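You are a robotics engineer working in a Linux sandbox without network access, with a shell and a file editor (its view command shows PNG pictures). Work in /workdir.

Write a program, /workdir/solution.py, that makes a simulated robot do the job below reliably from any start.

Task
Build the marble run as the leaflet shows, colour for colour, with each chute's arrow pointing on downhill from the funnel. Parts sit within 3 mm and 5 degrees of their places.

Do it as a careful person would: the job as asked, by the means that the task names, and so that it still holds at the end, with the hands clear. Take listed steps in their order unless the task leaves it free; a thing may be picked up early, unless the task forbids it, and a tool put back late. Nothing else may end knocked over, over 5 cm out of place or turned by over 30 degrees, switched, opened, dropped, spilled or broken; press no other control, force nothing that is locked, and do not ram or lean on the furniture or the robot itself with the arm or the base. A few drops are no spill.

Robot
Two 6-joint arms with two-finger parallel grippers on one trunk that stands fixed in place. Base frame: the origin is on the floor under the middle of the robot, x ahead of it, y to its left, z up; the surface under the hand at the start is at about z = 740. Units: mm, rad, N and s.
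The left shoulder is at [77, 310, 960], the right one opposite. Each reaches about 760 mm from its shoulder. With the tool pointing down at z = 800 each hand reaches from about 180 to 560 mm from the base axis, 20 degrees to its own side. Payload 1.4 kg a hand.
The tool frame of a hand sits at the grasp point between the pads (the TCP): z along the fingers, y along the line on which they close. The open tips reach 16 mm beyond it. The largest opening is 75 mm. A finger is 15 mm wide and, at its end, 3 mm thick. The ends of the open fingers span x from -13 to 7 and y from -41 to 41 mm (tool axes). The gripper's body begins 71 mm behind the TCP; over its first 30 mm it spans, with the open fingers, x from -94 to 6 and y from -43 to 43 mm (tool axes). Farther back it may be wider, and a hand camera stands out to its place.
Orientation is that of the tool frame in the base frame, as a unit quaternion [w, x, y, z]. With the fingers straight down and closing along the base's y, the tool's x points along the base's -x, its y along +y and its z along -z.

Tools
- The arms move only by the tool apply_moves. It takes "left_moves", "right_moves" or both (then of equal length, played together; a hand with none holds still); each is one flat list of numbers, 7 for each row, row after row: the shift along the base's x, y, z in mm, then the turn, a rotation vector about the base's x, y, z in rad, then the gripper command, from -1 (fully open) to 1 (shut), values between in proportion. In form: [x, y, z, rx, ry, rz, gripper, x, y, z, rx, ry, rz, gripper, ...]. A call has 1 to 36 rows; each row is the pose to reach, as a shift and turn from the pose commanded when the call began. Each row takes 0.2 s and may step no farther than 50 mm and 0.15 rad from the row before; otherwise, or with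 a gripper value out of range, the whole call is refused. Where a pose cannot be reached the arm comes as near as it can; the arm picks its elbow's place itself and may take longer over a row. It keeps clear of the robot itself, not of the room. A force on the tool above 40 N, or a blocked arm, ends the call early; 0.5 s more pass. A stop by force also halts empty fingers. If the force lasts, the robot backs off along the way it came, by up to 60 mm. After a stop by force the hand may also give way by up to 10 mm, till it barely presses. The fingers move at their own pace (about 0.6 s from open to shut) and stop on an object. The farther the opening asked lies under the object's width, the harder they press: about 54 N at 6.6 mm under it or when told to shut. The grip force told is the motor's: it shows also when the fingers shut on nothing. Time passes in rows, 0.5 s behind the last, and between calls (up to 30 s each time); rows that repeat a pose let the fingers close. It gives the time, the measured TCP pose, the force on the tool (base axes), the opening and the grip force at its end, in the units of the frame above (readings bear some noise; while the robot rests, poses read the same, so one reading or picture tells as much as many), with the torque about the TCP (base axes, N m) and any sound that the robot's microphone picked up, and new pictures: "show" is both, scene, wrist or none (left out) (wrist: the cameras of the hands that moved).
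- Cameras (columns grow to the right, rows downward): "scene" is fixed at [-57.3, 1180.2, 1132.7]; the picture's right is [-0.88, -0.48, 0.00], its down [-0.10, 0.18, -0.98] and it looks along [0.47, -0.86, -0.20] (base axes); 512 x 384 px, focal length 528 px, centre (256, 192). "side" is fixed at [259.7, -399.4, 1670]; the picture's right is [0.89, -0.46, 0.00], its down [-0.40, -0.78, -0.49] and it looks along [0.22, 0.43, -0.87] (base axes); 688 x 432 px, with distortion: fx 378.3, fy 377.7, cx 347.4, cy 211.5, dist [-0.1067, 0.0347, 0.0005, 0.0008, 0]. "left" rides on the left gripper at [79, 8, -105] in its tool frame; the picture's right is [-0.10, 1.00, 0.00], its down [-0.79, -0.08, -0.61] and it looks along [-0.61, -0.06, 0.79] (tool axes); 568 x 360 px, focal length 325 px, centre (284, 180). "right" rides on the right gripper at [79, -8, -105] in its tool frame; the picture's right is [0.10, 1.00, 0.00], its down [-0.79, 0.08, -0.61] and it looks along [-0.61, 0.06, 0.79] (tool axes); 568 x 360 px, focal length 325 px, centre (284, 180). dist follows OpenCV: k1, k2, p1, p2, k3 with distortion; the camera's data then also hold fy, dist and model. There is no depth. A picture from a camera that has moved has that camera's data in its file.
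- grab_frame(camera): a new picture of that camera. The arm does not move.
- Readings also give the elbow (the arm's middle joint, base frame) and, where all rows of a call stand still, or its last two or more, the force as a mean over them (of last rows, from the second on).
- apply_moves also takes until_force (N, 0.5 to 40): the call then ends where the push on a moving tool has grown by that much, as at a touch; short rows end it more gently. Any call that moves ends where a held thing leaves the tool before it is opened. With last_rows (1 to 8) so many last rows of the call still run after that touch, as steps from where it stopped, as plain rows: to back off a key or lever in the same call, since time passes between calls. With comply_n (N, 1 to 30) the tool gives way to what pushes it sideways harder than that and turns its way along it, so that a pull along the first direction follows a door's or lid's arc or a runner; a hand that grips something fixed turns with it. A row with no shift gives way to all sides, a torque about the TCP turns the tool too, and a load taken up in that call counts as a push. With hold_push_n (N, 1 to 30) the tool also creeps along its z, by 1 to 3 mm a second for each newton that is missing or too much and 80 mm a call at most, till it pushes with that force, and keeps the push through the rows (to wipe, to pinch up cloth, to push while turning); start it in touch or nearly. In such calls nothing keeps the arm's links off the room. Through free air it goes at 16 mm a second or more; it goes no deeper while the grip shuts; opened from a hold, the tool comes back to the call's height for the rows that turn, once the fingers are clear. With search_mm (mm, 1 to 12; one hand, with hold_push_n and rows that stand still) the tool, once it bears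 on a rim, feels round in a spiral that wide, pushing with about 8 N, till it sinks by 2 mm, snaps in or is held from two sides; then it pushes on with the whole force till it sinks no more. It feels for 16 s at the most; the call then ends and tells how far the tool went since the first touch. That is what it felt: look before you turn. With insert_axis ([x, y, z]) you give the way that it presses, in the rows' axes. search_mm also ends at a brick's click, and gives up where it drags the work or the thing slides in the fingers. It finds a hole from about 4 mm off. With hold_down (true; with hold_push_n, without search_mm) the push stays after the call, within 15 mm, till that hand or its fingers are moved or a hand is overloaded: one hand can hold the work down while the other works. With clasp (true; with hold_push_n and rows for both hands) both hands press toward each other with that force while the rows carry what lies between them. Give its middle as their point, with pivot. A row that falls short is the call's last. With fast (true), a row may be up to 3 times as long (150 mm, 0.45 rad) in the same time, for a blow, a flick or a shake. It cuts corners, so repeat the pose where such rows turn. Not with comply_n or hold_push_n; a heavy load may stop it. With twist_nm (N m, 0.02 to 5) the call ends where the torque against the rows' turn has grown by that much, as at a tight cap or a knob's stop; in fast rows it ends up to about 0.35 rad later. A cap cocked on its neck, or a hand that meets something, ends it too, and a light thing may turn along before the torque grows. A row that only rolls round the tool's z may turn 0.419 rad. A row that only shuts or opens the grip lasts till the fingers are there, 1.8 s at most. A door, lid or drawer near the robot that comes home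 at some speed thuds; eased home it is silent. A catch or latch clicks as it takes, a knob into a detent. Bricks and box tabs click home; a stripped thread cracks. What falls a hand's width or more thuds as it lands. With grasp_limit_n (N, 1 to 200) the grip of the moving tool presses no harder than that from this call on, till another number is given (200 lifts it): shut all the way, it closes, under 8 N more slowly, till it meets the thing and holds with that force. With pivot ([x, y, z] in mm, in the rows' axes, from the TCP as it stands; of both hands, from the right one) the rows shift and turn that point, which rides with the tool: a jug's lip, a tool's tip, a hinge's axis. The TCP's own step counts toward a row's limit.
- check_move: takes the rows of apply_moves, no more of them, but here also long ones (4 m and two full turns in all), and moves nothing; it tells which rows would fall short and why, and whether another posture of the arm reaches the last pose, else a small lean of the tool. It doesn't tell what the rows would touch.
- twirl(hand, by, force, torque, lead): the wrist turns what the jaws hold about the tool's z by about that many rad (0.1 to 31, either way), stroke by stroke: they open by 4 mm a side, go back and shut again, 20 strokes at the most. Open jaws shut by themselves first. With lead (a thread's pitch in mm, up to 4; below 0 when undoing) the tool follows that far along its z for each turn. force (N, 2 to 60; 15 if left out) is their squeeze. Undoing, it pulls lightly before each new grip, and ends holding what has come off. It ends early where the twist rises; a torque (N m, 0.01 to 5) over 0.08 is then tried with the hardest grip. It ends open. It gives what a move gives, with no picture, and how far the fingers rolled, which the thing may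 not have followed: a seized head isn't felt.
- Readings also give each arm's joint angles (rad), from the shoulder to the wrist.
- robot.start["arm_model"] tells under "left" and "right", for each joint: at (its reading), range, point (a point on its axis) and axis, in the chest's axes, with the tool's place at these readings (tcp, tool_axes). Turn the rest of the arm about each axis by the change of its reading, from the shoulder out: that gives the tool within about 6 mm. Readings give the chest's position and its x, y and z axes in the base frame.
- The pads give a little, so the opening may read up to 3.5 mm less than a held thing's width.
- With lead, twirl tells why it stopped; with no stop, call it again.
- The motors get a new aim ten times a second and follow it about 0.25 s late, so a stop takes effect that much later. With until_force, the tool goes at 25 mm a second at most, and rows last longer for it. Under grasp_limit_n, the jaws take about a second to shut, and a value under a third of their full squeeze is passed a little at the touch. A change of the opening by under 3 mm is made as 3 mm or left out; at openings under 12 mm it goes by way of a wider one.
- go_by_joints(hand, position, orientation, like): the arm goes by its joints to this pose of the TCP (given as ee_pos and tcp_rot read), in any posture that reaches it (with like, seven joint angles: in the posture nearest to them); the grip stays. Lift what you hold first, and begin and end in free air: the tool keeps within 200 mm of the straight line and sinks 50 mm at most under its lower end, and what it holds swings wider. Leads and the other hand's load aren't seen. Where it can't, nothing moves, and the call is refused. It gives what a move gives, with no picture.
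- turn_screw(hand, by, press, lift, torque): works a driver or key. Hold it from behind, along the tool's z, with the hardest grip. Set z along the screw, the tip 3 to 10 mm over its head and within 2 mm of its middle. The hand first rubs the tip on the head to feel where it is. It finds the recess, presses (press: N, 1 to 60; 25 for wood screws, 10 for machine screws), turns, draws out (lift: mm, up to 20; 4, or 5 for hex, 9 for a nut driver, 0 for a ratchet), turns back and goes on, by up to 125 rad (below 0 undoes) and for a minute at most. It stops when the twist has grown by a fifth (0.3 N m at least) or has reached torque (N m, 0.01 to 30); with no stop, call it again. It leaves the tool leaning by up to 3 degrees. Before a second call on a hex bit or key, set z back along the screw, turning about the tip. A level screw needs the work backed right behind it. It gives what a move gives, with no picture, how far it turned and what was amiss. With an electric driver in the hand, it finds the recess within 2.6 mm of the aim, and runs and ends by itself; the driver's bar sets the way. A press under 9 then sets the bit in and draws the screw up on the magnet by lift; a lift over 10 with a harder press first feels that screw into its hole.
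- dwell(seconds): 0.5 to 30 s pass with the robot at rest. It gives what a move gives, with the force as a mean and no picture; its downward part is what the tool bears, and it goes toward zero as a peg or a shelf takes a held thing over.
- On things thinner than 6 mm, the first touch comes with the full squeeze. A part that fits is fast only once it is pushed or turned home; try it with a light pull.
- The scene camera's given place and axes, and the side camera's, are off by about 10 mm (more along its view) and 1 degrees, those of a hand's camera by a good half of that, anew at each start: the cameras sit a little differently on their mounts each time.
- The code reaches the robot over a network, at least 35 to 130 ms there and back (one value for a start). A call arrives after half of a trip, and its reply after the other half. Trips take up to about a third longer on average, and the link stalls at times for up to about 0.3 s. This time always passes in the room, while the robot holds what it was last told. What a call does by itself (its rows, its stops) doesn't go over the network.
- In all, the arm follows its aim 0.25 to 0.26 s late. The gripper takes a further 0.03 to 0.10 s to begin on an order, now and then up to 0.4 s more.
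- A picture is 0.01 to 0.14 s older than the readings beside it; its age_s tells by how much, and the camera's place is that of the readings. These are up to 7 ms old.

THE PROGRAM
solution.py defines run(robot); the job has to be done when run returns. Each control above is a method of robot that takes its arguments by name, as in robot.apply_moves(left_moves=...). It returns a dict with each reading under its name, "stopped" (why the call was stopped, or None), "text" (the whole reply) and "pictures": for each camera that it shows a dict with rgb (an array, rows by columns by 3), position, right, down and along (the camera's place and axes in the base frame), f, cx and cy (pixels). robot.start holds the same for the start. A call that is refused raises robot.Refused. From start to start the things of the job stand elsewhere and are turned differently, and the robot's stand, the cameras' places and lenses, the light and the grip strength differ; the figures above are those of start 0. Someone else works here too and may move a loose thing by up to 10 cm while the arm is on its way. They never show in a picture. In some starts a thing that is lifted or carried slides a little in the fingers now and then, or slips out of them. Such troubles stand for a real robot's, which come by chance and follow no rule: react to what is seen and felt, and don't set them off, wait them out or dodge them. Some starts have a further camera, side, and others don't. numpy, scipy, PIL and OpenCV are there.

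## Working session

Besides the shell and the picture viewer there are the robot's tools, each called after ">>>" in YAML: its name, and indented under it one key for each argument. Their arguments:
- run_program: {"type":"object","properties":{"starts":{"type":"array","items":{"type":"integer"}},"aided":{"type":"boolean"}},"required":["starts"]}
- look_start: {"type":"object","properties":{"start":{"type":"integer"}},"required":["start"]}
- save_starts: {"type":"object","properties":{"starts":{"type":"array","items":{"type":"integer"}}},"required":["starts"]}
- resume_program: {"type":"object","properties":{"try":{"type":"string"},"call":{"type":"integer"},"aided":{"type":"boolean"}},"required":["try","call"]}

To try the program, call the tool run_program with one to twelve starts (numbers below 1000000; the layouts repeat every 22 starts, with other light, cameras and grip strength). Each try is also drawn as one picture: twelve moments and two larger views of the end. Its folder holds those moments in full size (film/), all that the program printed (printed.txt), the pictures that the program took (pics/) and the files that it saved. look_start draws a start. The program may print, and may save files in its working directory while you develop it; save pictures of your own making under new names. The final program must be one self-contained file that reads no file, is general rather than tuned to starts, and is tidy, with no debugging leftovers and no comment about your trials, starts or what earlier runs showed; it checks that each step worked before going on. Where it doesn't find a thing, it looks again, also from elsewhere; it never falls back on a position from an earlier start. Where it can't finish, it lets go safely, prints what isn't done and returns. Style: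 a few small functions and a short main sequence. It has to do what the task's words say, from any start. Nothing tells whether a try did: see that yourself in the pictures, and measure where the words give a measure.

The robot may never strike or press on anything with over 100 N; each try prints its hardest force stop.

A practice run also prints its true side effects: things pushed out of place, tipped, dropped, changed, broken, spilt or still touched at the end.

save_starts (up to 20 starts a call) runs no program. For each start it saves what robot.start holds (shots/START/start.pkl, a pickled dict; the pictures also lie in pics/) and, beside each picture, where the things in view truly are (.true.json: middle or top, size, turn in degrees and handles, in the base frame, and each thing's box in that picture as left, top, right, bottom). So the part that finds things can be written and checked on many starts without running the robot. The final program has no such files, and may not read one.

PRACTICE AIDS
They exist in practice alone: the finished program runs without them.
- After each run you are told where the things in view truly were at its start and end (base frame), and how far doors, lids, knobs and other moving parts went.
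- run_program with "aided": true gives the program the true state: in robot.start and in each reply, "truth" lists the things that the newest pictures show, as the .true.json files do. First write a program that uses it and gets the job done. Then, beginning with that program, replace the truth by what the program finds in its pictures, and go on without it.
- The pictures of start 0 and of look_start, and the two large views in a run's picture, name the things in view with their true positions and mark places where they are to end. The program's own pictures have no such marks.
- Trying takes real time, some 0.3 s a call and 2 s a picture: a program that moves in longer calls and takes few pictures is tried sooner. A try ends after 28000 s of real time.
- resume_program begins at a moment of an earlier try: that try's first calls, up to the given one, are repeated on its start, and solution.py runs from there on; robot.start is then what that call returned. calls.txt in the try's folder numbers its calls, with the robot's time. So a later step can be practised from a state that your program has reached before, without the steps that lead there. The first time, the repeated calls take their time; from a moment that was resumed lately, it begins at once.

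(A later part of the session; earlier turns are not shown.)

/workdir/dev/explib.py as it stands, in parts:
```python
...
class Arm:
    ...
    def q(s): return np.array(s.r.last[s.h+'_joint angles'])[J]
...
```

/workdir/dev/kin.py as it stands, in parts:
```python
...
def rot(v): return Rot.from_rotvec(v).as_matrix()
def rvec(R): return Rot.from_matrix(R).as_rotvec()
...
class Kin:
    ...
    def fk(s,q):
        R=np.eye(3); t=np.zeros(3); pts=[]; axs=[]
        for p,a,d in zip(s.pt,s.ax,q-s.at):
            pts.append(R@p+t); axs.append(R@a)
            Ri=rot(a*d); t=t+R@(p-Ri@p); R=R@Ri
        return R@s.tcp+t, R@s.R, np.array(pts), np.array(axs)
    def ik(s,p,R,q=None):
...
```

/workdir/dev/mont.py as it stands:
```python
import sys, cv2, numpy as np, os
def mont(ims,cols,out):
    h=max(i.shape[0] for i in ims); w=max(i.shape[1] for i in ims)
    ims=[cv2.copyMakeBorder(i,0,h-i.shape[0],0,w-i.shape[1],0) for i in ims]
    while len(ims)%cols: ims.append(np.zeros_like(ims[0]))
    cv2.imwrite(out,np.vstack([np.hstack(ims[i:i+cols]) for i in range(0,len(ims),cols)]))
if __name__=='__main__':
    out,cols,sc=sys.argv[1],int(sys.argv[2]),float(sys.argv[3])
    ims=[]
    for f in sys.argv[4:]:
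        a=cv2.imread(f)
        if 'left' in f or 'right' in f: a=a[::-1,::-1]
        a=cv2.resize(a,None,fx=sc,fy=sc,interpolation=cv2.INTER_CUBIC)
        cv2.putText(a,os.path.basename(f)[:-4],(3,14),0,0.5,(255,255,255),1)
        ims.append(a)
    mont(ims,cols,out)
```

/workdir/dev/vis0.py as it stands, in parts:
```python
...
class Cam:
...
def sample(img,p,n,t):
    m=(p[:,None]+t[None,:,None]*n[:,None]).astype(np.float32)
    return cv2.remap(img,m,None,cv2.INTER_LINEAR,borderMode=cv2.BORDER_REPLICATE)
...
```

View /workdir/tmp/m.png

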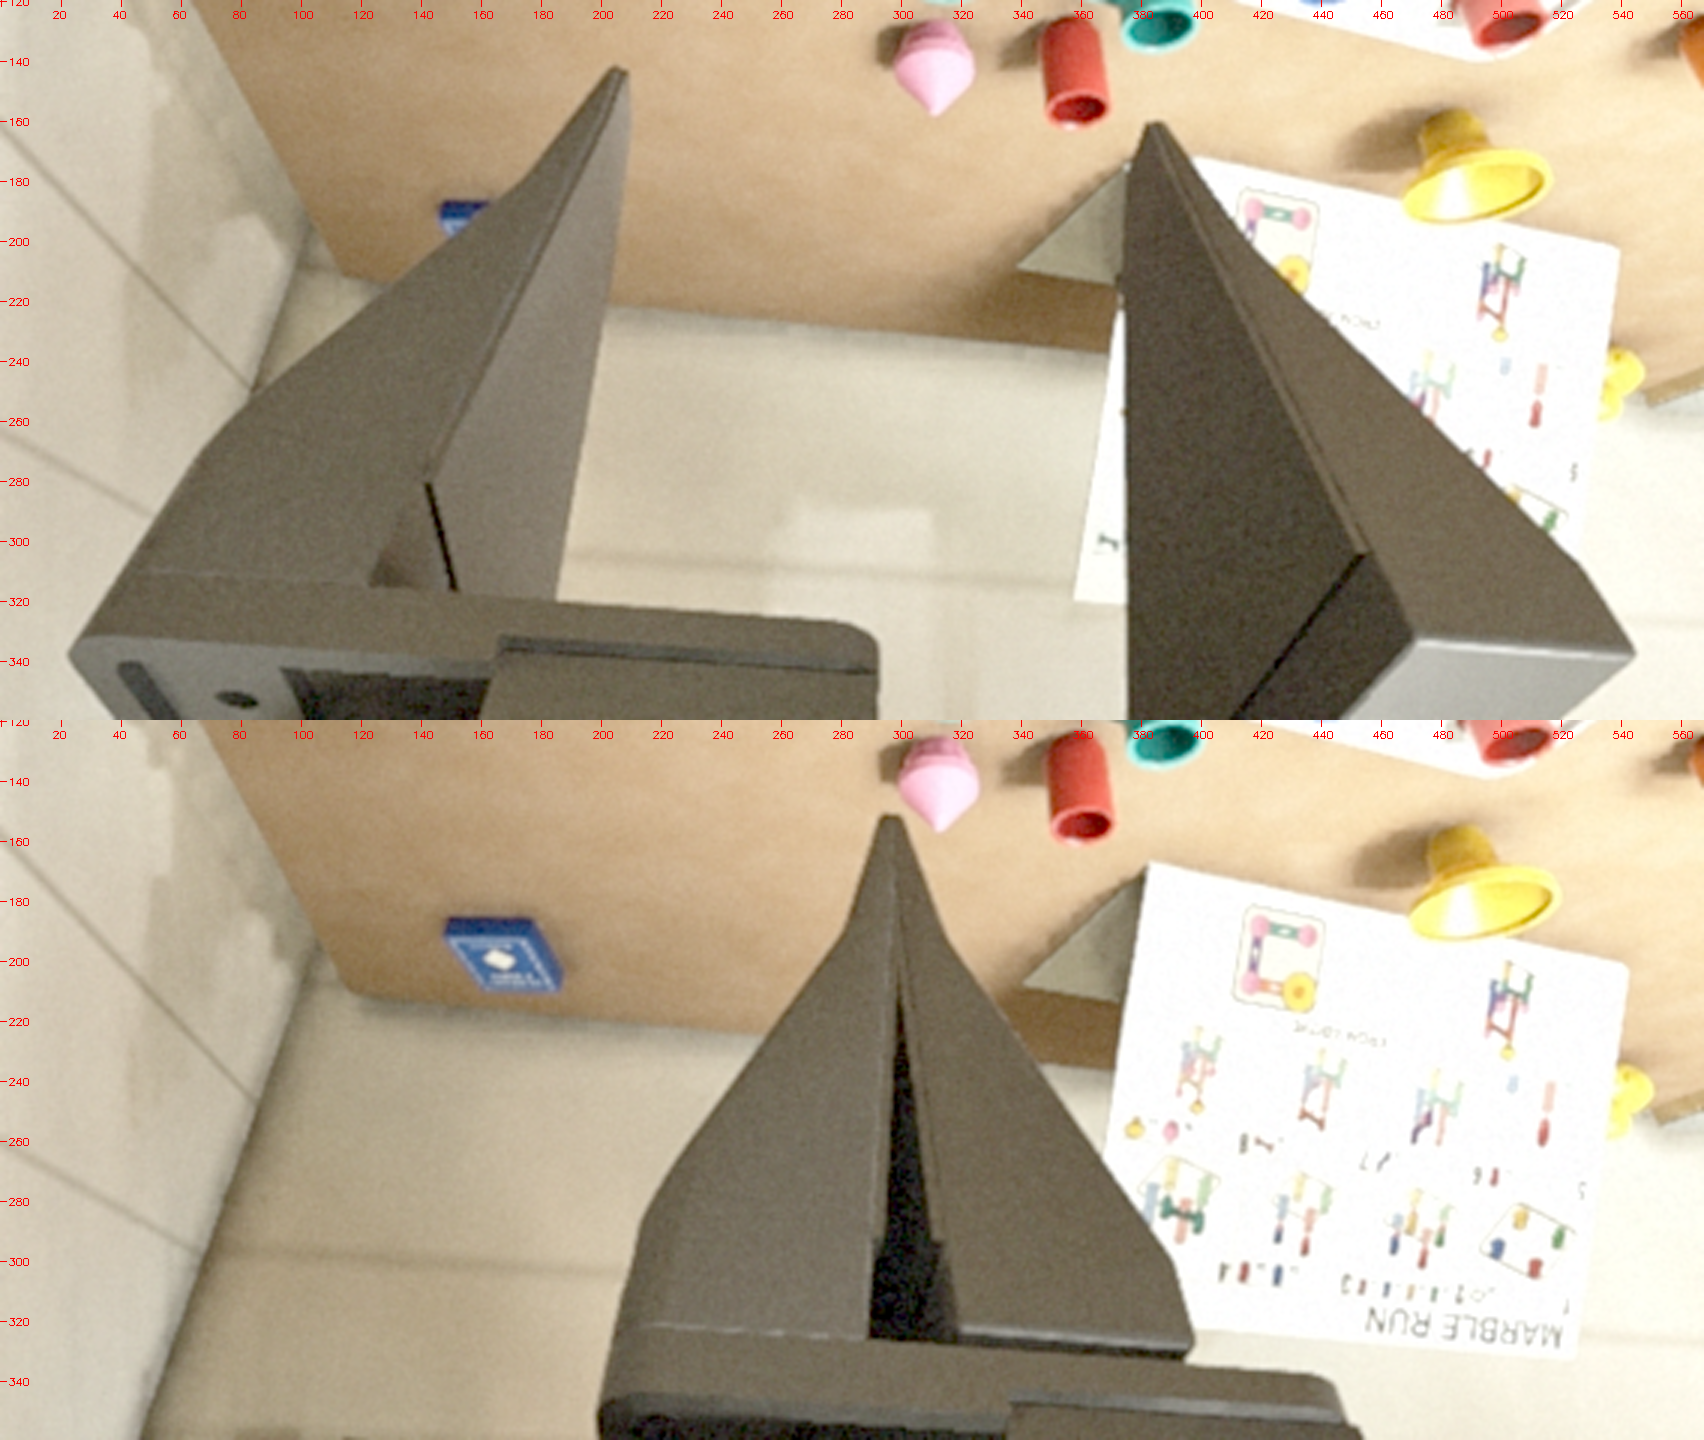

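```bash
cd /workdir && cat > dev/f3.py <<'E'
import sys; sys.path.insert(0,'dev')
from vis0 import *
np.set_printoptions(precision=2,suppress=True)
L=pickle.load(open(f'runs/006_start12/log.pkl','rb'))
o=L[2][2]; cam=Cam(o['pictures']['right']); q=o['right_tcp_rot']; R=Rot.from_quat([*q[1:],q[0]]).as_matrix(); p=np.array(o['right_ee_pos'])
mp=R.T@(cam.p-p); mR=R.T@cam.R; print(mp,mR)
def tri(a,b,s):
    da=mR@np.r_[(np.array(a)-cam.c)/cam.f,1]; db=mR@np.r_[(np.array(b)-cam.c)/cam.f,1]
    t,res,_,_=np.linalg.lstsq(np.c_[da,-db],np.array([0,s*37.5,0]),rcond=None)
    return mp+db*t[1],np.sqrt(res)
for n,a,b,s in [('tip o',(206,142),(293.5,151),-1),('tip i',(209,144),(296.5,151),-1),('k1',(173,181),(280,194),-1),('k2',(68,270),(213,286),-1),('pad',(142,280),(293,293),-1),
 ('tip i',(383,160),(296.5,151),1),('tip o',(387,160),(299.5,151),1),('k1',(417,205),(316,194),1),('k2',(526,309),(390,298),1),('bo',(544,337),(398,327),1),('pad',(455,304),(313,293),1),('bi',(471,332),(319,321),1)]:
    print(n,s,*tri(a,b,s))
def onplane(a,y):
    d=mR@np.r_[(np.array(a)-cam.c)/cam.f,1]; return mp+d*(y-mp[1])/d[1]
for a in [(209,160),(200,230),(185,318)]: print(onplane(a,-37.5+1.5))
for a in [(375,178),(374,260),(375,358)]: print(onplane(a,37.5+1.5))
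for s in (0,1,2,3):
  st=pickle.load(open(f'shots/{s}/start.pkl','rb'))
  for h in ('left','right'):
    cam=Cam(st['pictures'][h]); q=st[h+'_tcp_rot']; R=Rot.from_quat([*q[1:],q[0]]).as_matrix(); p=np.array(st[h+'_ee_pos'])
    print(h,R.T@(cam.p-p),(R.T@cam.R).T.ravel())
E
python3 dev/f3.py
```

```text
[  78.68   -7.99 -104.4 ] [[ 0.1  -0.79 -0.61]
 [ 1.    0.08  0.06]
 [-0.   -0.61  0.79]]
tip o -1 [ 3.39  3.93 14.14] [0.79]
tip i -1 [ 3.42  5.24 14.28] [0.06]
k1 -1 [  4.58  -1.83 -16.63] [1.79]
k2 -1 [  2.69 -19.14 -53.82] [1.96]
pad -1 [  6.54   1.55 -57.12] [1.1]
tip i 1 [ 5.24  4.92 11.41] [0.83]
tip o 1 [ 6.25  6.01 10.02] [0.79]
k1 1 [  4.74  11.12 -15.36] [1.3]
k2 1 [  4.88  27.44 -55.95] [0.91]
bo 1 [  4.76  27.4  -63.74] [0.65]
pad 1 [  6.25   6.73 -56.62] [0.79]
bi 1 [  6.03   7.65 -63.92] [0.78]
[-16.44 -36.    30.6 ]
[-36.94 -36.     2.12]
[-52.06 -36.   -33.13]
[-0.92 39.    4.93]
[-23.56  39.   -20.3 ]
[-45.77  39.   -48.63]
left [  79.6     7.22 -104.71] [-0.1   1.   -0.   -0.79 -0.08 -0.61 -0.61 -0.06  0.79]
right [  79.61   -8.03 -104.39] [ 0.1   1.   -0.   -0.79  0.08 -0.61 -0.61  0.06  0.79]
left [  78.81    7.77 -104.81] [-0.1   1.    0.   -0.79 -0.08 -0.61 -0.61 -0.06  0.79]
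right [  78.84   -8.02 -104.56] [ 0.1   1.    0.   -0.79  0.08 -0.61 -0.61  0.06  0.79]
left [  78.86    7.38 -104.82] [-0.1   1.    0.   -0.79 -0.08 -0.61 -0.61 -0.06  0.79]
right [  78.79   -8.34 -104.67] [ 0.1   1.   -0.   -0.79  0.08 -0.61 -0.61  0.06  0.79]
left [  79.3     8.05 -104.93] [-0.1   1.   -0.   -0.79 -0.08 -0.61 -0.61 -0.06  0.79]
right [  78.99   -7.03 -104.45] [ 0.1   1.   -0.   -0.79  0.08 -0.61 -0.61  0.06  0.79]
```

```bash
cd /workdir && cat > dev/f4.py <<'E'
import sys; sys.path.insert(0,'dev')
from vis0 import *
from scipy.optimize import least_squares
from mont import mont
np.set_printoptions(precision=2,suppress=True,linewidth=200)
def tool(o,h):
    q=o[h+'_tcp_rot']; return np.array(o[h+'_ee_pos']),Rot.from_quat([*q[1:],q[0]]).as_matrix()
def nominal(h):
    s=1 if h=='left' else -1
    R=Rot.from_matrix(np.c_[[-.1*s,.995,0],[-.787,-.08*s,-.611],[-.608,-.0615*s,.791]]).as_matrix()
    return np.array([79,7.8*s,-104.7]),R
# chain: far inner edge -> tip -> near outer edge
F0=np.array([[-42,1.8,-38],[-3,0,9],[4,0,15],[4,1.5,15],[5,6.5,-14],[5,23,-53]],float)
def pts(F,gap,s,n=(24,3,2,10,18)):
    P=[];T=[]
    for i,k in enumerate(n):
        if gap<20 and i<2: continue
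        f=(np.arange(k)+.5)/k
        P.append(F[i]+f[:,None]*(F[i+1]-F[i])); T.append(np.tile(F[i+1]-F[i],(k,1)))
    P=np.vstack(P)+[0,gap/2,0]; T=np.vstack(T)
    return P*[1,s,1],T*[1,s,1]
def proj(X,p,R):
    Y=(X-p)@R; return np.array([283.5,179.5])+324.8*Y[:,:2]/Y[:,2:]
def grad(rgb):
    a=cv2.GaussianBlur(np.sqrt(rgb.astype(np.float32)/255),(0,0),1.0)
    return cv2.Sobel(a,-1,1,0)/8,cv2.Sobel(a,-1,0,1)/8
def model(F,gap,p,R):
    X,T=map(np.vstack,zip(pts(F,gap,1),pts(F,gap,-1)))
    u=proj(X,p,R); t=proj(X+.01*T,p,R)-u; t/=np.linalg.norm(t,axis=1)[:,None]
    return X,u,np.c_[t[:,1],-t[:,0]]
def strength(g,u,n,t):
    return np.linalg.norm(sample(g[0],u,n,t)*n[:,0,None,None]+sample(g[1],u,n,t)*n[:,1,None,None],axis=2)
def coarse(F,shots,p,R):
    best=(0,None)
    sh=np.mgrid[-14:14.1:.7,-14:14.1:.7].reshape(2,-1).T
    for dz in range(-12,13,2):
        sc=0
        for gap,g in shots:
            X,u,n=model(F,gap,p,R); Y=((X-p)@R)[None]-np.c_[sh,np.full(len(sh),dz)][:,None]
            m=(np.array([283.5,179.5])+324.8*Y[...,:2]/Y[...,2:]).astype(np.float32)
            e=np.linalg.norm(cv2.remap(g[0],m,None,1)*n[None,:,0,None]+cv2.remap(g[1],m,None,1)*n[None,:,1,None],axis=2)
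            sc=sc+(e/(e+.02)).mean(1)
        i=np.argmax(sc)
        if sc[i]>best[0]: best=(sc[i],p+R@np.r_[sh[i],dz])
    return best[1],best[0]/len(shots)
def measure(F,gap,g,p,R,reach):
    X,u,n=model(F,gap,p,R); t=np.arange(-reach,reach+.01,.25); e=strength(g,u,n,t)
    w=np.maximum(e-.7*e.max(1,keepdims=True),0); d=(w*t).sum(1)/(w.sum(1)+1e-9)
    return u+d[:,None]*n,n,e.max(1)/(e.max(1)+.02)
if __name__=='__main__':
    sets=[]
    for s in (1,12,20):
        L=pickle.load(open(f'runs/006_start{s}/log.pkl','rb'))
        for h in ('left','right'):
            sets.append((h,[(e[2][h+'_finger_gap'],e[2]['pictures'][h]['rgb']) for e in L[1:] if h in e[2].get('pictures',{})][:8]))
    for s in range(40):
        if s in (1,12,20): continue
        st=pickle.load(open(f'shots/{s}/start.pkl','rb'))
        for h in ('left','right'): sets.append((h,[(st[h+'_finger_gap'],st['pictures'][h]['rgb'])]))
    F=F0.copy(); M=[]
    for h,sh in sets:
        p,R=nominal(h); p,sc=coarse(F,[(g,grad(a)) for g,a in sh],p,R); M.append([p,R,sc])
    for it,reach in enumerate((5,4,3,2.5,2.5)):
        obs=[[(gap,*measure(F,gap,grad(a),m[0],m[1],reach)) for gap,a in sh] for (h,sh),m in zip(sets,M)]
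        def rs(F,x,i):
            p0,R0=nominal(sets[i][0]); p=p0+x[:3]; R=R0@rot(x[3:])
            r=np.concatenate([((model(F,gap,p,R)[1]-u)*n).sum(1)*w for gap,u,n,w in obs[i]])/.5
            r=np.sign(r)*np.sqrt(np.log1p(r*r))/2
            return np.r_[r,x[:3]/6,x[3:]/.012]
        Hs=np.eye(18)/25; bs=-(F-F0).ravel()/25; keep=[]
        for i,m in enumerate(M):
            p0,R0=nominal(sets[i][0]); x=np.r_[m[0]-p0,rvec(R0.T@m[1])]
            so=least_squares(lambda x:rs(F,x,i),x,x_scale=[1,1,1,.005,.005,.005],max_nfev=12); x=so.x
            m[0]=p0+x[:3]; m[1]=R0@rot(x[3:]); r=so.fun; Jx=so.jac
            Jf=np.array([(rs(F+1e-3*np.eye(18)[k].reshape(6,3),x,i)-r)/1e-3 for k in range(18)]).T
            Jp=Jf-Jx@np.linalg.lstsq(Jx,Jf,rcond=None)[0]; Hs+=Jp.T@Jp; bs-=Jp.T@r; keep.append(np.r_[x[:3],np.degrees(x[3:]),m[2],np.median(np.abs(r))])
        F=F+np.linalg.solve(Hs,bs).reshape(6,3); print(F); keep=np.array(keep); print(keep.mean(0),keep.std(0))
    print(keep)
    pickle.dump((F,M),open('tmp/finger.pkl','wb'))
    ims=[]
    for (h,sh),m in list(zip(sets,M))[:24]:
        gap,a=sh[0]; im=np.ascontiguousarray((255*(a/255)**.6).astype(np.uint8)[:,:,::-1])
        for u in model(F,gap,m[0],m[1])[1]: cv2.circle(im,tuple(np.round(u).astype(int)),1,(0,255,0),-1)
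        ims.append(im[100:,60:510])
    mont(ims,4,'tmp/m.png')
E
OPENBLAS_NUM_THREADS=1 python3 dev/f4.py
```

```text
[[-48.24   1.68 -35.85]
 [-12.89   0.12   5.27]
 [  2.33   1.03  25.6 ]
 [  5.5    0.91  20.41]
 [  6.45   8.66 -16.04]
 [  5.64  25.27 -54.04]]
[ 2.81 -0.11 -8.85 -0.68  0.01 -0.06  0.7   0.33] [4.87 3.42 5.8  0.28 0.23 0.35 0.04 0.07]
[[-51.67   2.46 -34.32]
 [-12.14  -0.2    5.91]
 [  4.68   1.67  32.23]
 [  6.19  -1.04  28.85]
 [  4.56   7.78  -8.46]
 [  2.91  23.75 -42.56]]
[ 0.71  0.02 -2.09  0.06 -0.04 -0.04  0.7   0.16] [4.71 3.39 5.42 0.23 0.21 0.36 0.04 0.08]
[[-51.03   2.38 -35.82]
 [-12.    -0.34   5.33]
 [  7.05   1.4   28.35]
 [  6.75  -1.03  27.99]
 [  5.19   7.99 -11.85]
 [  2.97  27.19 -51.77]]
[ 0.81  0.03  0.75 -0.15 -0.04 -0.03  0.7   0.25] [4.84 3.2  5.62 0.25 0.24 0.42 0.04 0.03]
[[-50.73   2.28 -36.24]
 [-11.92  -0.4    5.7 ]
 [  8.62   0.92  25.16]
 [  6.6   -0.82  28.02]
 [  5.56   7.66 -12.49]
 [  4.98  26.85 -56.83]]
[ 0.7   0.11 -0.12 -0.07 -0.07 -0.01  0.7   0.15] [4.9  3.38 5.75 0.32 0.3  0.44 0.04 0.04]
[[-45.53   1.86 -31.05]
 [-11.7   -0.39   6.14]
 [  9.3    0.7   23.43]
 [  6.2   -0.64  28.42]
 [  5.72   7.49 -12.94]
 [  5.78  24.09 -52.82]]
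[ 0.55  0.08 -0.24 -0.02 -0.05 -0.01  0.7   0.14] [4.78 3.18 5.75 0.31 0.28 0.4  0.04 0.05]
[[  9.69  -2.61  -1.37  -0.32   0.69   0.6    0.62   0.21]
 [ -4.19  -4.05   1.38  -0.03  -0.48   0.09   0.66   0.24]
 [ -1.65  -2.36   4.56  -0.35   0.18  -0.03   0.71   0.22]
 [  1.72  -4.66   1.04  -0.01  -0.22  -0.69   0.69   0.2 ]
 [  0.64   1.88   1.71   0.06  -0.13   0.04   0.64   0.21]
 [ -6.15   0.9    4.88   0.59  -0.99   0.03   0.63   0.21]
 [  8.79   0.34  -6.82  -0.39  -0.06  -0.76   0.62   0.14]
 [  2.     1.76  -4.71   0.22   0.34   0.36   0.7    0.15]
 [  1.4   -0.14  -1.17   0.16  -0.11  -0.02   0.75   0.1 ]
 [ -1.18   4.5    7.74   0.15   0.19   0.     0.77   0.09]
 [  5.11  -2.23  -5.72   0.43  -0.32   0.15   0.72   0.11]
 [ -1.94   1.1    7.26   0.14   0.71   0.54   0.71   0.13]
 [  3.46   4.09  -9.76  -0.14  -0.31  -0.98   0.6    0.11]
 [  1.7    4.21   2.6    0.18   0.02  -0.35   0.7    0.19]
 [  3.49  -1.65  -5.85   0.73  -0.19  -0.     0.74   0.11]
 [ -4.9   -0.1    8.21   0.22  -0.19   0.49   0.66   0.17]
 [  1.17  -3.17  -7.15  -0.2   -0.22   0.1    0.73   0.09]
 [ -7.22  -4.99   7.34   0.27   0.09   0.37   0.57   0.39]
 [  1.68  -1.17   2.59  -0.33  -0.1    0.07   0.71   0.1 ]
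 [  5.55   2.78  -1.74  -0.02  -0.04  -0.05   0.75   0.11]
 [ -3.7   -0.4    4.51   0.03  -0.11  -0.24   0.72   0.11]
 [ -5.59  -0.11   2.35  -0.48   0.14   0.48   0.69   0.12]
 [  5.57   0.15  -5.32  -0.04   0.23   0.04   0.7    0.13]
 [  0.64  -5.57  -0.54  -0.35  -0.08   0.46   0.68   0.09]
 [ -8.88  -0.23   7.35  -0.33   0.08  -0.35   0.66   0.11]
 [ -6.92   1.93   0.87   0.13   0.21  -0.2    0.72   0.16]
 [ -8.83   3.42  -0.06  -0.3   -0.01  -0.72   0.65   0.11]
 [  6.69   0.1    2.74  -0.48   0.1    0.56   0.71   0.14]
 [ -1.65   3.75  -5.19  -0.44  -0.43  -0.72   0.67   0.12]
 [  7.29   5.1    0.42  -0.21  -0.61   0.29   0.73   0.16]
 [ -4.26   1.47   8.8   -0.32   0.17  -0.51   0.68   0.11]
 [  3.72   1.89  -8.46  -0.08   0.13   0.12   0.67   0.16]
 [ -5.4    6.02   6.7    0.01  -0.28  -0.64   0.69   0.12]
 [  6.87  -0.28  -7.19   0.19  -0.15   0.56   0.62   0.24]
 [  0.87   4.31   1.39  -0.16  -0.04  -1.23   0.64   0.14]
 [ -2.76  -1.95   4.06   0.26  -0.45   0.42   0.69   0.13]
 [ -3.65   2.2    3.37  -0.37  -0.15   0.46   0.69   0.14]
 [  4.89  -1.04   0.48   0.06  -0.11  -0.11   0.68   0.11]
 [-12.74  -3.78  16.84   0.64   0.     0.15   0.7    0.12]
 [  5.62   3.28   5.27   0.41  -0.19   0.07   0.72   0.15]
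 [  1.62   0.73  -1.52   0.62  -0.06  -0.38   0.74   0.11]
 [ -2.38   1.49  -2.56  -0.41  -0.08  -0.2    0.69   0.13]
 [  0.14  -2.58   3.33  -0.18  -0.03  -0.31   0.71   0.09]
 [  2.12  -4.38  -3.34   0.53  -0.28   0.31   0.7    0.22]
 [  4.45  -5.88  -9.12  -0.14  -0.25   0.39   0.67   0.13]
 [  4.77  -0.82   4.18  -0.27   0.1    0.36   0.72   0.15]
 [  1.41   1.68  -2.2    0.46   0.51  -0.18   0.76   0.12]
 [  1.8   -3.35  -0.12   0.59  -0.28   0.1    0.7    0.14]
 [ -9.33   5.81   9.05   0.23  -0.06   0.12   0.73   0.14]
 [  1.36  -3.73  -4.38  -0.58   0.17   0.23   0.72   0.09]
 [  3.76   2.17  -6.16   0.02   0.03  -0.5    0.71   0.11]
 [  4.16  -1.45   0.11  -0.25  -0.18   0.71   0.76   0.15]
 [ -2.29  -0.71  -2.89  -0.05  -0.23   0.13   0.74   0.11]
 [ -1.31   2.49 -10.48  -0.44   0.45   0.21   0.7    0.09]
 [ -2.78  -0.47   5.37  -0.06   0.09   0.26   0.69   0.14]
 [  3.09   1.73  -1.93   0.03  -0.33   0.21   0.71   0.14]
 [  7.61   0.22  -3.24   0.16  -0.15   0.41   0.73   0.1 ]
 [ -2.14   2.71  -6.9    0.16  -0.03  -0.35   0.77   0.12]
 [  1.69   1.22   0.14  -0.41   0.35  -0.66   0.69   0.14]
 [ -0.35   7.73  -7.82  -0.37   0.28  -0.34   0.72   0.08]
 [  3.64   3.5    7.72  -0.29  -0.11  -0.12   0.7    0.1 ]
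 [ -3.69   1.26  -0.65   0.21  -0.12   0.32   0.71   0.16]
 [ -0.73  -0.17   2.85  -0.43  -0.16   0.     0.7    0.1 ]
 [ -1.39   1.8    2.04   0.07  -0.64  -0.36   0.65   0.16]
 [  3.78   4.37   0.68   0.25   0.28   0.04   0.73   0.11]
 [  6.71  -3.83  -2.13  -0.05  -0.23  -0.23   0.76   0.15]
 [  3.81  -6.53  -1.12  -0.25  -0.21  -0.05   0.73   0.14]
 [  2.26  -4.18  -7.21  -0.28   0.13  -0.01   0.72   0.13]
 [ -1.95   2.06   4.34  -0.28   0.34  -0.04   0.73   0.09]
 [  6.99   1.16  -6.27  -0.1   -0.44  -0.14   0.66   0.14]
 [ -3.42  -5.56   0.06  -0.42  -0.04   0.06   0.73   0.1 ]
 [ -5.67  -3.05  15.5    0.42  -0.12   0.76   0.72   0.14]
 [ -3.53   0.45  -2.86   0.42   0.11  -0.05   0.73   0.1 ]
 [  3.44  -7.37 -10.05   0.16  -0.27   0.29   0.63   0.15]
 [  2.92   0.48   0.28  -0.09   0.13  -0.98   0.7    0.1 ]
 [  3.77   1.89   0.77   0.34  -0.29  -0.13   0.71   0.15]
 [  1.6    0.87 -10.99   0.25  -0.18  -0.01   0.65   0.12]
 [  9.82  -4.17  -1.11  -0.38   0.15  -0.08   0.75   0.09]
 [ -5.97   4.44  -3.59  -0.04  -0.17   0.22   0.7    0.11]
 [  7.38  -0.4  -10.62  -0.12   0.4    0.08   0.57   0.09]]
```

View /workdir/tmp/m.png

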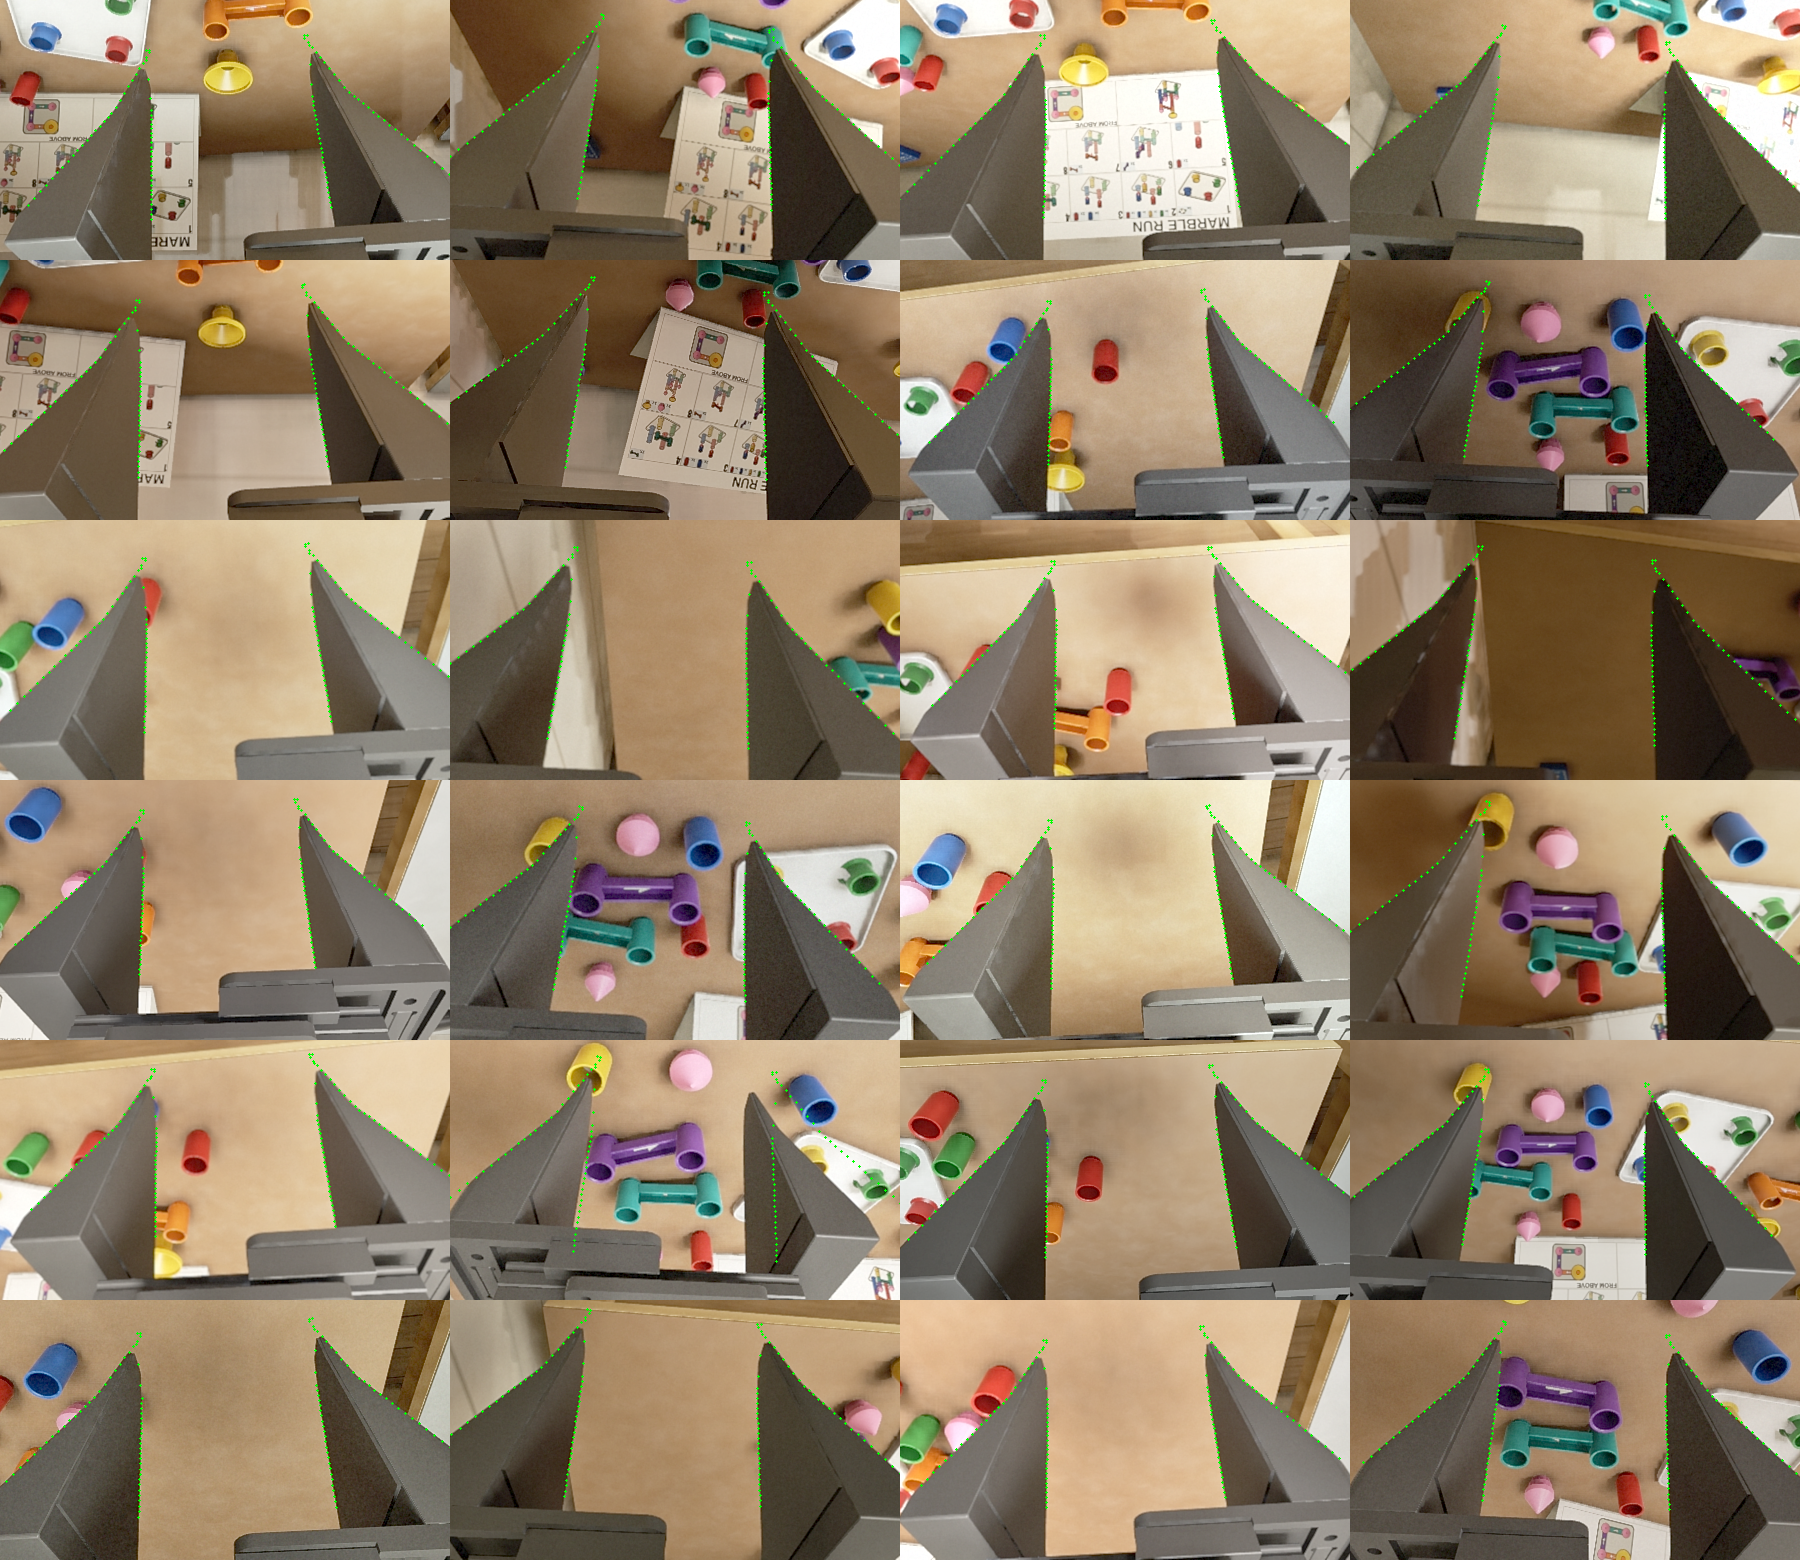

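```bash
cd /workdir && sed -i 's/^F0=.*/F0=np.array([[-48,2,-35],[-4,0,14],[4.5,0,14],[4.5,1.4,14],[5,6.7,-15],[5,23.5,-53]],float)/; s|Hs=np.eye(18)/25; bs=-(F-F0).ravel()/25|Hs=np.eye(18)*4; bs=-(F-F0).ravel()*4|; s/    print(keep)/    print(keep[:12]); print(np.sort(keep[:,-1])[-10:])/' dev/f4.py && OPENBLAS_NUM_THREADS=1 python3 dev/f4.py | tail -22
```

```text
 [  5.77  23.63 -52.97]]
[ 0.39  0.09 -1.02  0.   -0.05 -0.01  0.77  0.17] [4.46 3.2  5.48 0.31 0.29 0.38 0.04 0.04]
[[-48.29   1.78 -34.75]
 [ -6.39  -0.5   12.53]
 [  4.67   0.18  14.27]
 [  5.51   2.43  14.  ]
 [  5.68   7.31 -13.49]
 [  5.84  23.67 -52.95]]
[ 0.26  0.05 -1.07  0.03 -0.03 -0.02  0.77  0.15] [4.43 3.16 5.5  0.32 0.31 0.4  0.04 0.04]
[[ 8.54 -2.65 -2.22  0.03  0.67  0.62  0.69  0.21]
 [-4.86 -4.15  1.01  0.04 -0.44 -0.03  0.71  0.26]
 [-2.42 -2.56  3.86 -0.17  0.25 -0.01  0.81  0.17]
 [ 1.01 -4.33  0.24  0.15 -0.35 -0.78  0.76  0.22]
 [ 0.02  1.5   1.18  0.14  0.01  0.07  0.71  0.25]
 [-6.85  0.74  4.43  0.71 -0.92 -0.05  0.68  0.24]
 [ 8.01 -0.07 -7.47 -0.23  0.05 -0.81  0.78  0.14]
 [ 1.32  1.7  -5.11  0.32  0.35  0.26  0.74  0.17]
 [ 0.8  -0.25 -1.63  0.22 -0.08 -0.01  0.8   0.12]
 [-1.74  4.77  7.29  0.2   0.1   0.04  0.82  0.11]
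 [ 4.4  -2.7  -6.23  0.57 -0.17  0.1   0.84  0.14]
 [-2.47  1.24  6.8   0.15  0.65  0.52  0.77  0.13]]
[0.2  0.21 0.21 0.21 0.22 0.22 0.24 0.25 0.26 0.34]
```

View /workdir/tmp/m.png

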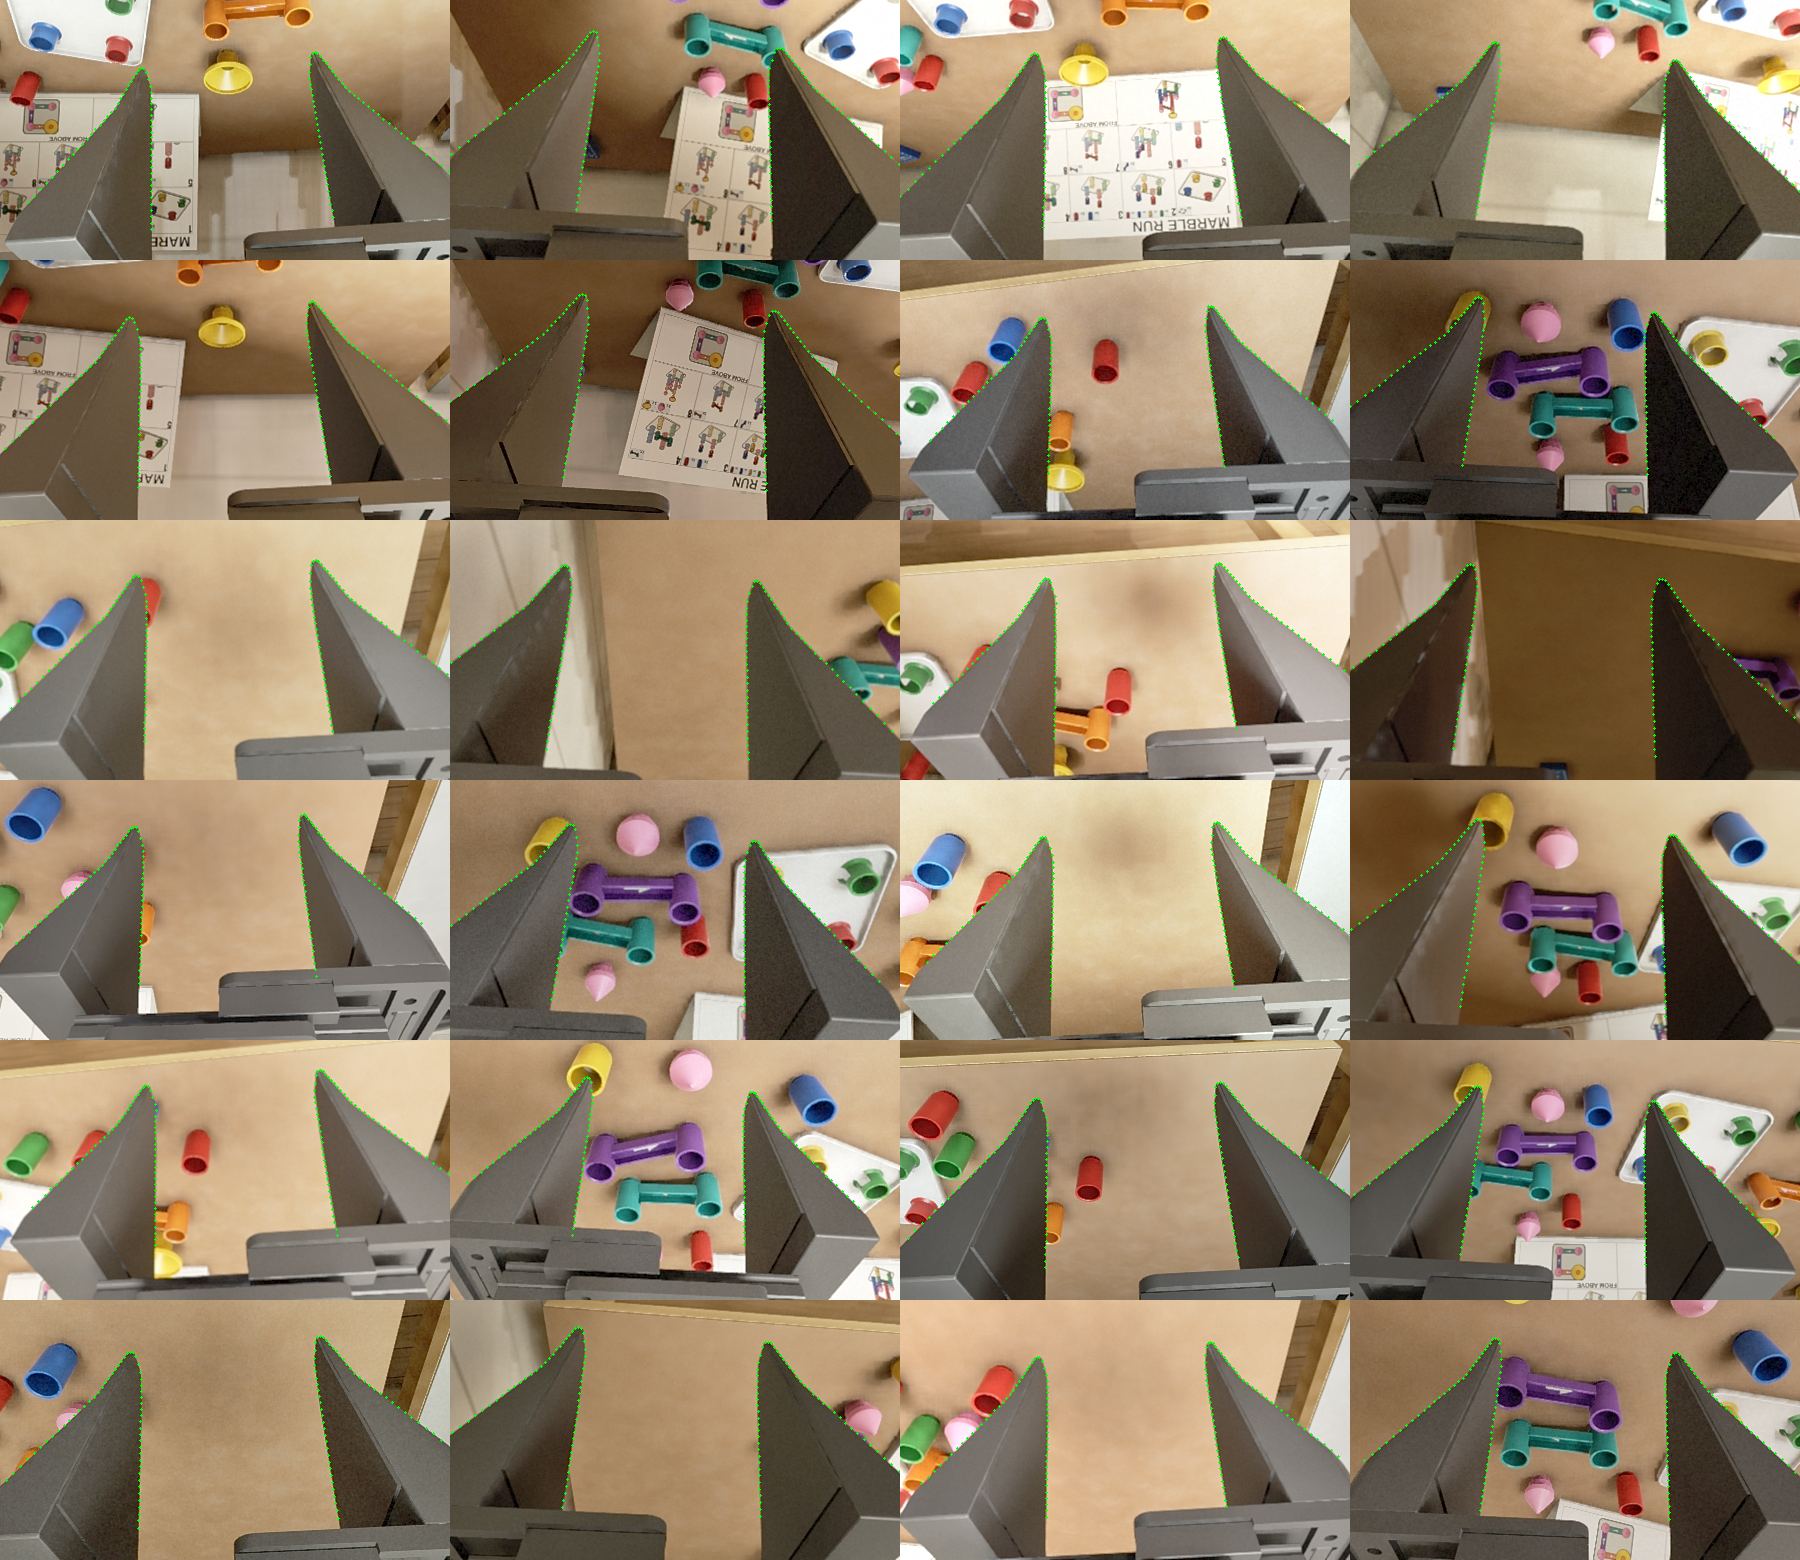

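```bash
cd /workdir && cat dev/e3.py | head -40; cat > dev/k1.py <<'E'
import sys; sys.path.insert(0,'dev')
from kin import *
import glob
np.set_printoptions(precision=3,suppress=True,linewidth=200)
for run in sorted(glob.glob('runs/004*')+glob.glob('runs/006*')):
  L=pickle.load(open(run+'/log.pkl','rb'))
  for h in ('left','right'):
    k=Kin(L[0][2],h); X=[];Y=[]
    for e in L[1:]:
        if len(e)<4 or not (h+'_moves' in e[1]): continue
        o=e[2]; q=np.array(o[h+'_joint angles'])[J]
        qq=o[h+'_tcp_rot']; R=Rot.from_quat([*qq[1:],qq[0]]).as_matrix()
        q=k.ik(np.array(o[h+'_ee_pos']),R,q)[0]; qc=k.ik(*e[3],q)[0]
        p,R,pts,axs=k.fk(q); Jm=np.vstack([np.cross(axs,p-pts).T/1000,axs.T])
        X.append(qc-q); Y.append(-Jm.T@np.r_[o.get(h+'_mean force',o[h+'_wrist_force']),o[h+'_ft_torque']])
    if len(X)<10: continue
    X=np.array(X);Y=np.array(Y)
    print(run,h,len(X)); fit=np.array([[*np.polyfit(X[:,j],Y[:,j],1),np.corrcoef(X[:,j],Y[:,j])[0,1],np.abs(X[:,j]).max(),np.median(np.abs(X[:,j]))] for j in range(6)]); print(fit.T)
E
python3 dev/k1.py
```

```text
def run(robot):
    r=Rec(robot)
    try:
        a=Arm(r,'right')
        for p,th in (([620,-30,880],48),([480,-200,880],25)):
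            p=np.array(p,float)
            a.line(p,aim(a.head(p),D(th)))
            r.call('dwell',seconds=1.0); r.log[-1]+=((a.p,a.R),)
            for ax in range(3):
                e=np.eye(3)[ax]
                for d in (3,6,9,12,15,12,9,6,3,0,-3,-6,-9,-12,-15,-9,-3,3,9,0):
                    a.line(p+e*d)
            for k in range(4):
                a.line(p+rng.uniform(-30,30,3))
                a.line(p)
                r.call('dwell',seconds=2.0); r.log[-1]+=((a.p,a.R),)
    finally:
        r.save()
rng=np.random.default_rng(0)
runs/004_start0 right 138
[[  56.888  -18.652  157.063 -102.017   -3.869   11.409]
 [   0.036   -0.281    0.125   -0.011    0.01    -0.003]
 [   0.634   -0.275    0.825   -0.635   -0.163    0.863]
 [   0.011    0.029    0.024    0.02     0.012    0.013]
 [   0.004    0.013    0.009    0.008    0.004    0.006]]
runs/004_start1 right 138
[[  54.214  -18.609  157.555 -101.165   -3.905   11.143]
 [  -0.      -0.321    0.122   -0.075    0.024   -0.009]
 [   0.652   -0.271    0.812   -0.723   -0.184    0.802]
 [   0.01     0.03     0.04     0.027    0.015    0.011]
 [   0.004    0.013    0.01     0.01     0.004    0.004]]
runs/006_start1 left 20
[[ 42.319 -33.414 115.698 -41.97   -0.873   8.102]
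 [ -0.036  -0.584   0.601  -0.109  -0.006   0.025]
 [  0.731  -0.615   0.787  -0.308  -0.095   0.698]
 [  0.007   0.028   0.035   0.023   0.018   0.013]
 [  0.004   0.014   0.013   0.008   0.01    0.007]]
runs/006_start1 right 20
[[ 57.263 -30.151  49.513 -56.354 -10.624  12.013]
 [  0.13   -0.754  -0.095  -0.336  -0.007   0.052]
 [  0.838  -0.579   0.53   -0.574  -0.512   0.68 ]
 [  0.01    0.048   0.081   0.044   0.014   0.011]
 [  0.005   0.013   0.013   0.012   0.005   0.005]]
runs/006_start12 left 20
[[ 12.33  -26.383  84.492 -49.959   5.011   1.665]
 [  0.103  -0.274  -0.699  -0.669  -0.037   0.032]
 [  0.251  -0.458   0.517  -0.312   0.324   0.171]
 [  0.019   0.025   0.026   0.018   0.014   0.015]
 [  0.005   0.012   0.006   0.01    0.008   0.006]]
runs/006_start12 right 20
[[ 14.971 -25.953  24.806   1.158  -1.809   4.761]
 [  0.078  -0.568  -0.821  -0.602  -0.035   0.023]
 [  0.213  -0.573   0.316   0.011  -0.117   0.316]
 [  0.01    0.032   0.061   0.04    0.011   0.012]
 [  0.004   0.015   0.011   0.006   0.007   0.005]]
runs/006_start20 left 20
[[ 74.824  -8.613 150.143  -8.098  -1.412   6.522]
 [  0.002  -0.318  -0.05   -0.683   0.02    0.007]
 [  0.698  -0.159   0.859  -0.071  -0.062   0.452]
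 [  0.005   0.022   0.019   0.02    0.011   0.009]
 [  0.001   0.014   0.01    0.009   0.007   0.005]]
runs/006_start20 right 20
[[ 47.993 -54.672 115.049 -19.021  -2.106  12.765]
 [  0.077  -0.496  -0.576  -0.627  -0.041   0.015]
 [  0.607  -0.87    0.656  -0.112  -0.25    0.847]
 [  0.006   0.024   0.029   0.025   0.018   0.013]
 [  0.002   0.015   0.01    0.009   0.01    0.007]]
```

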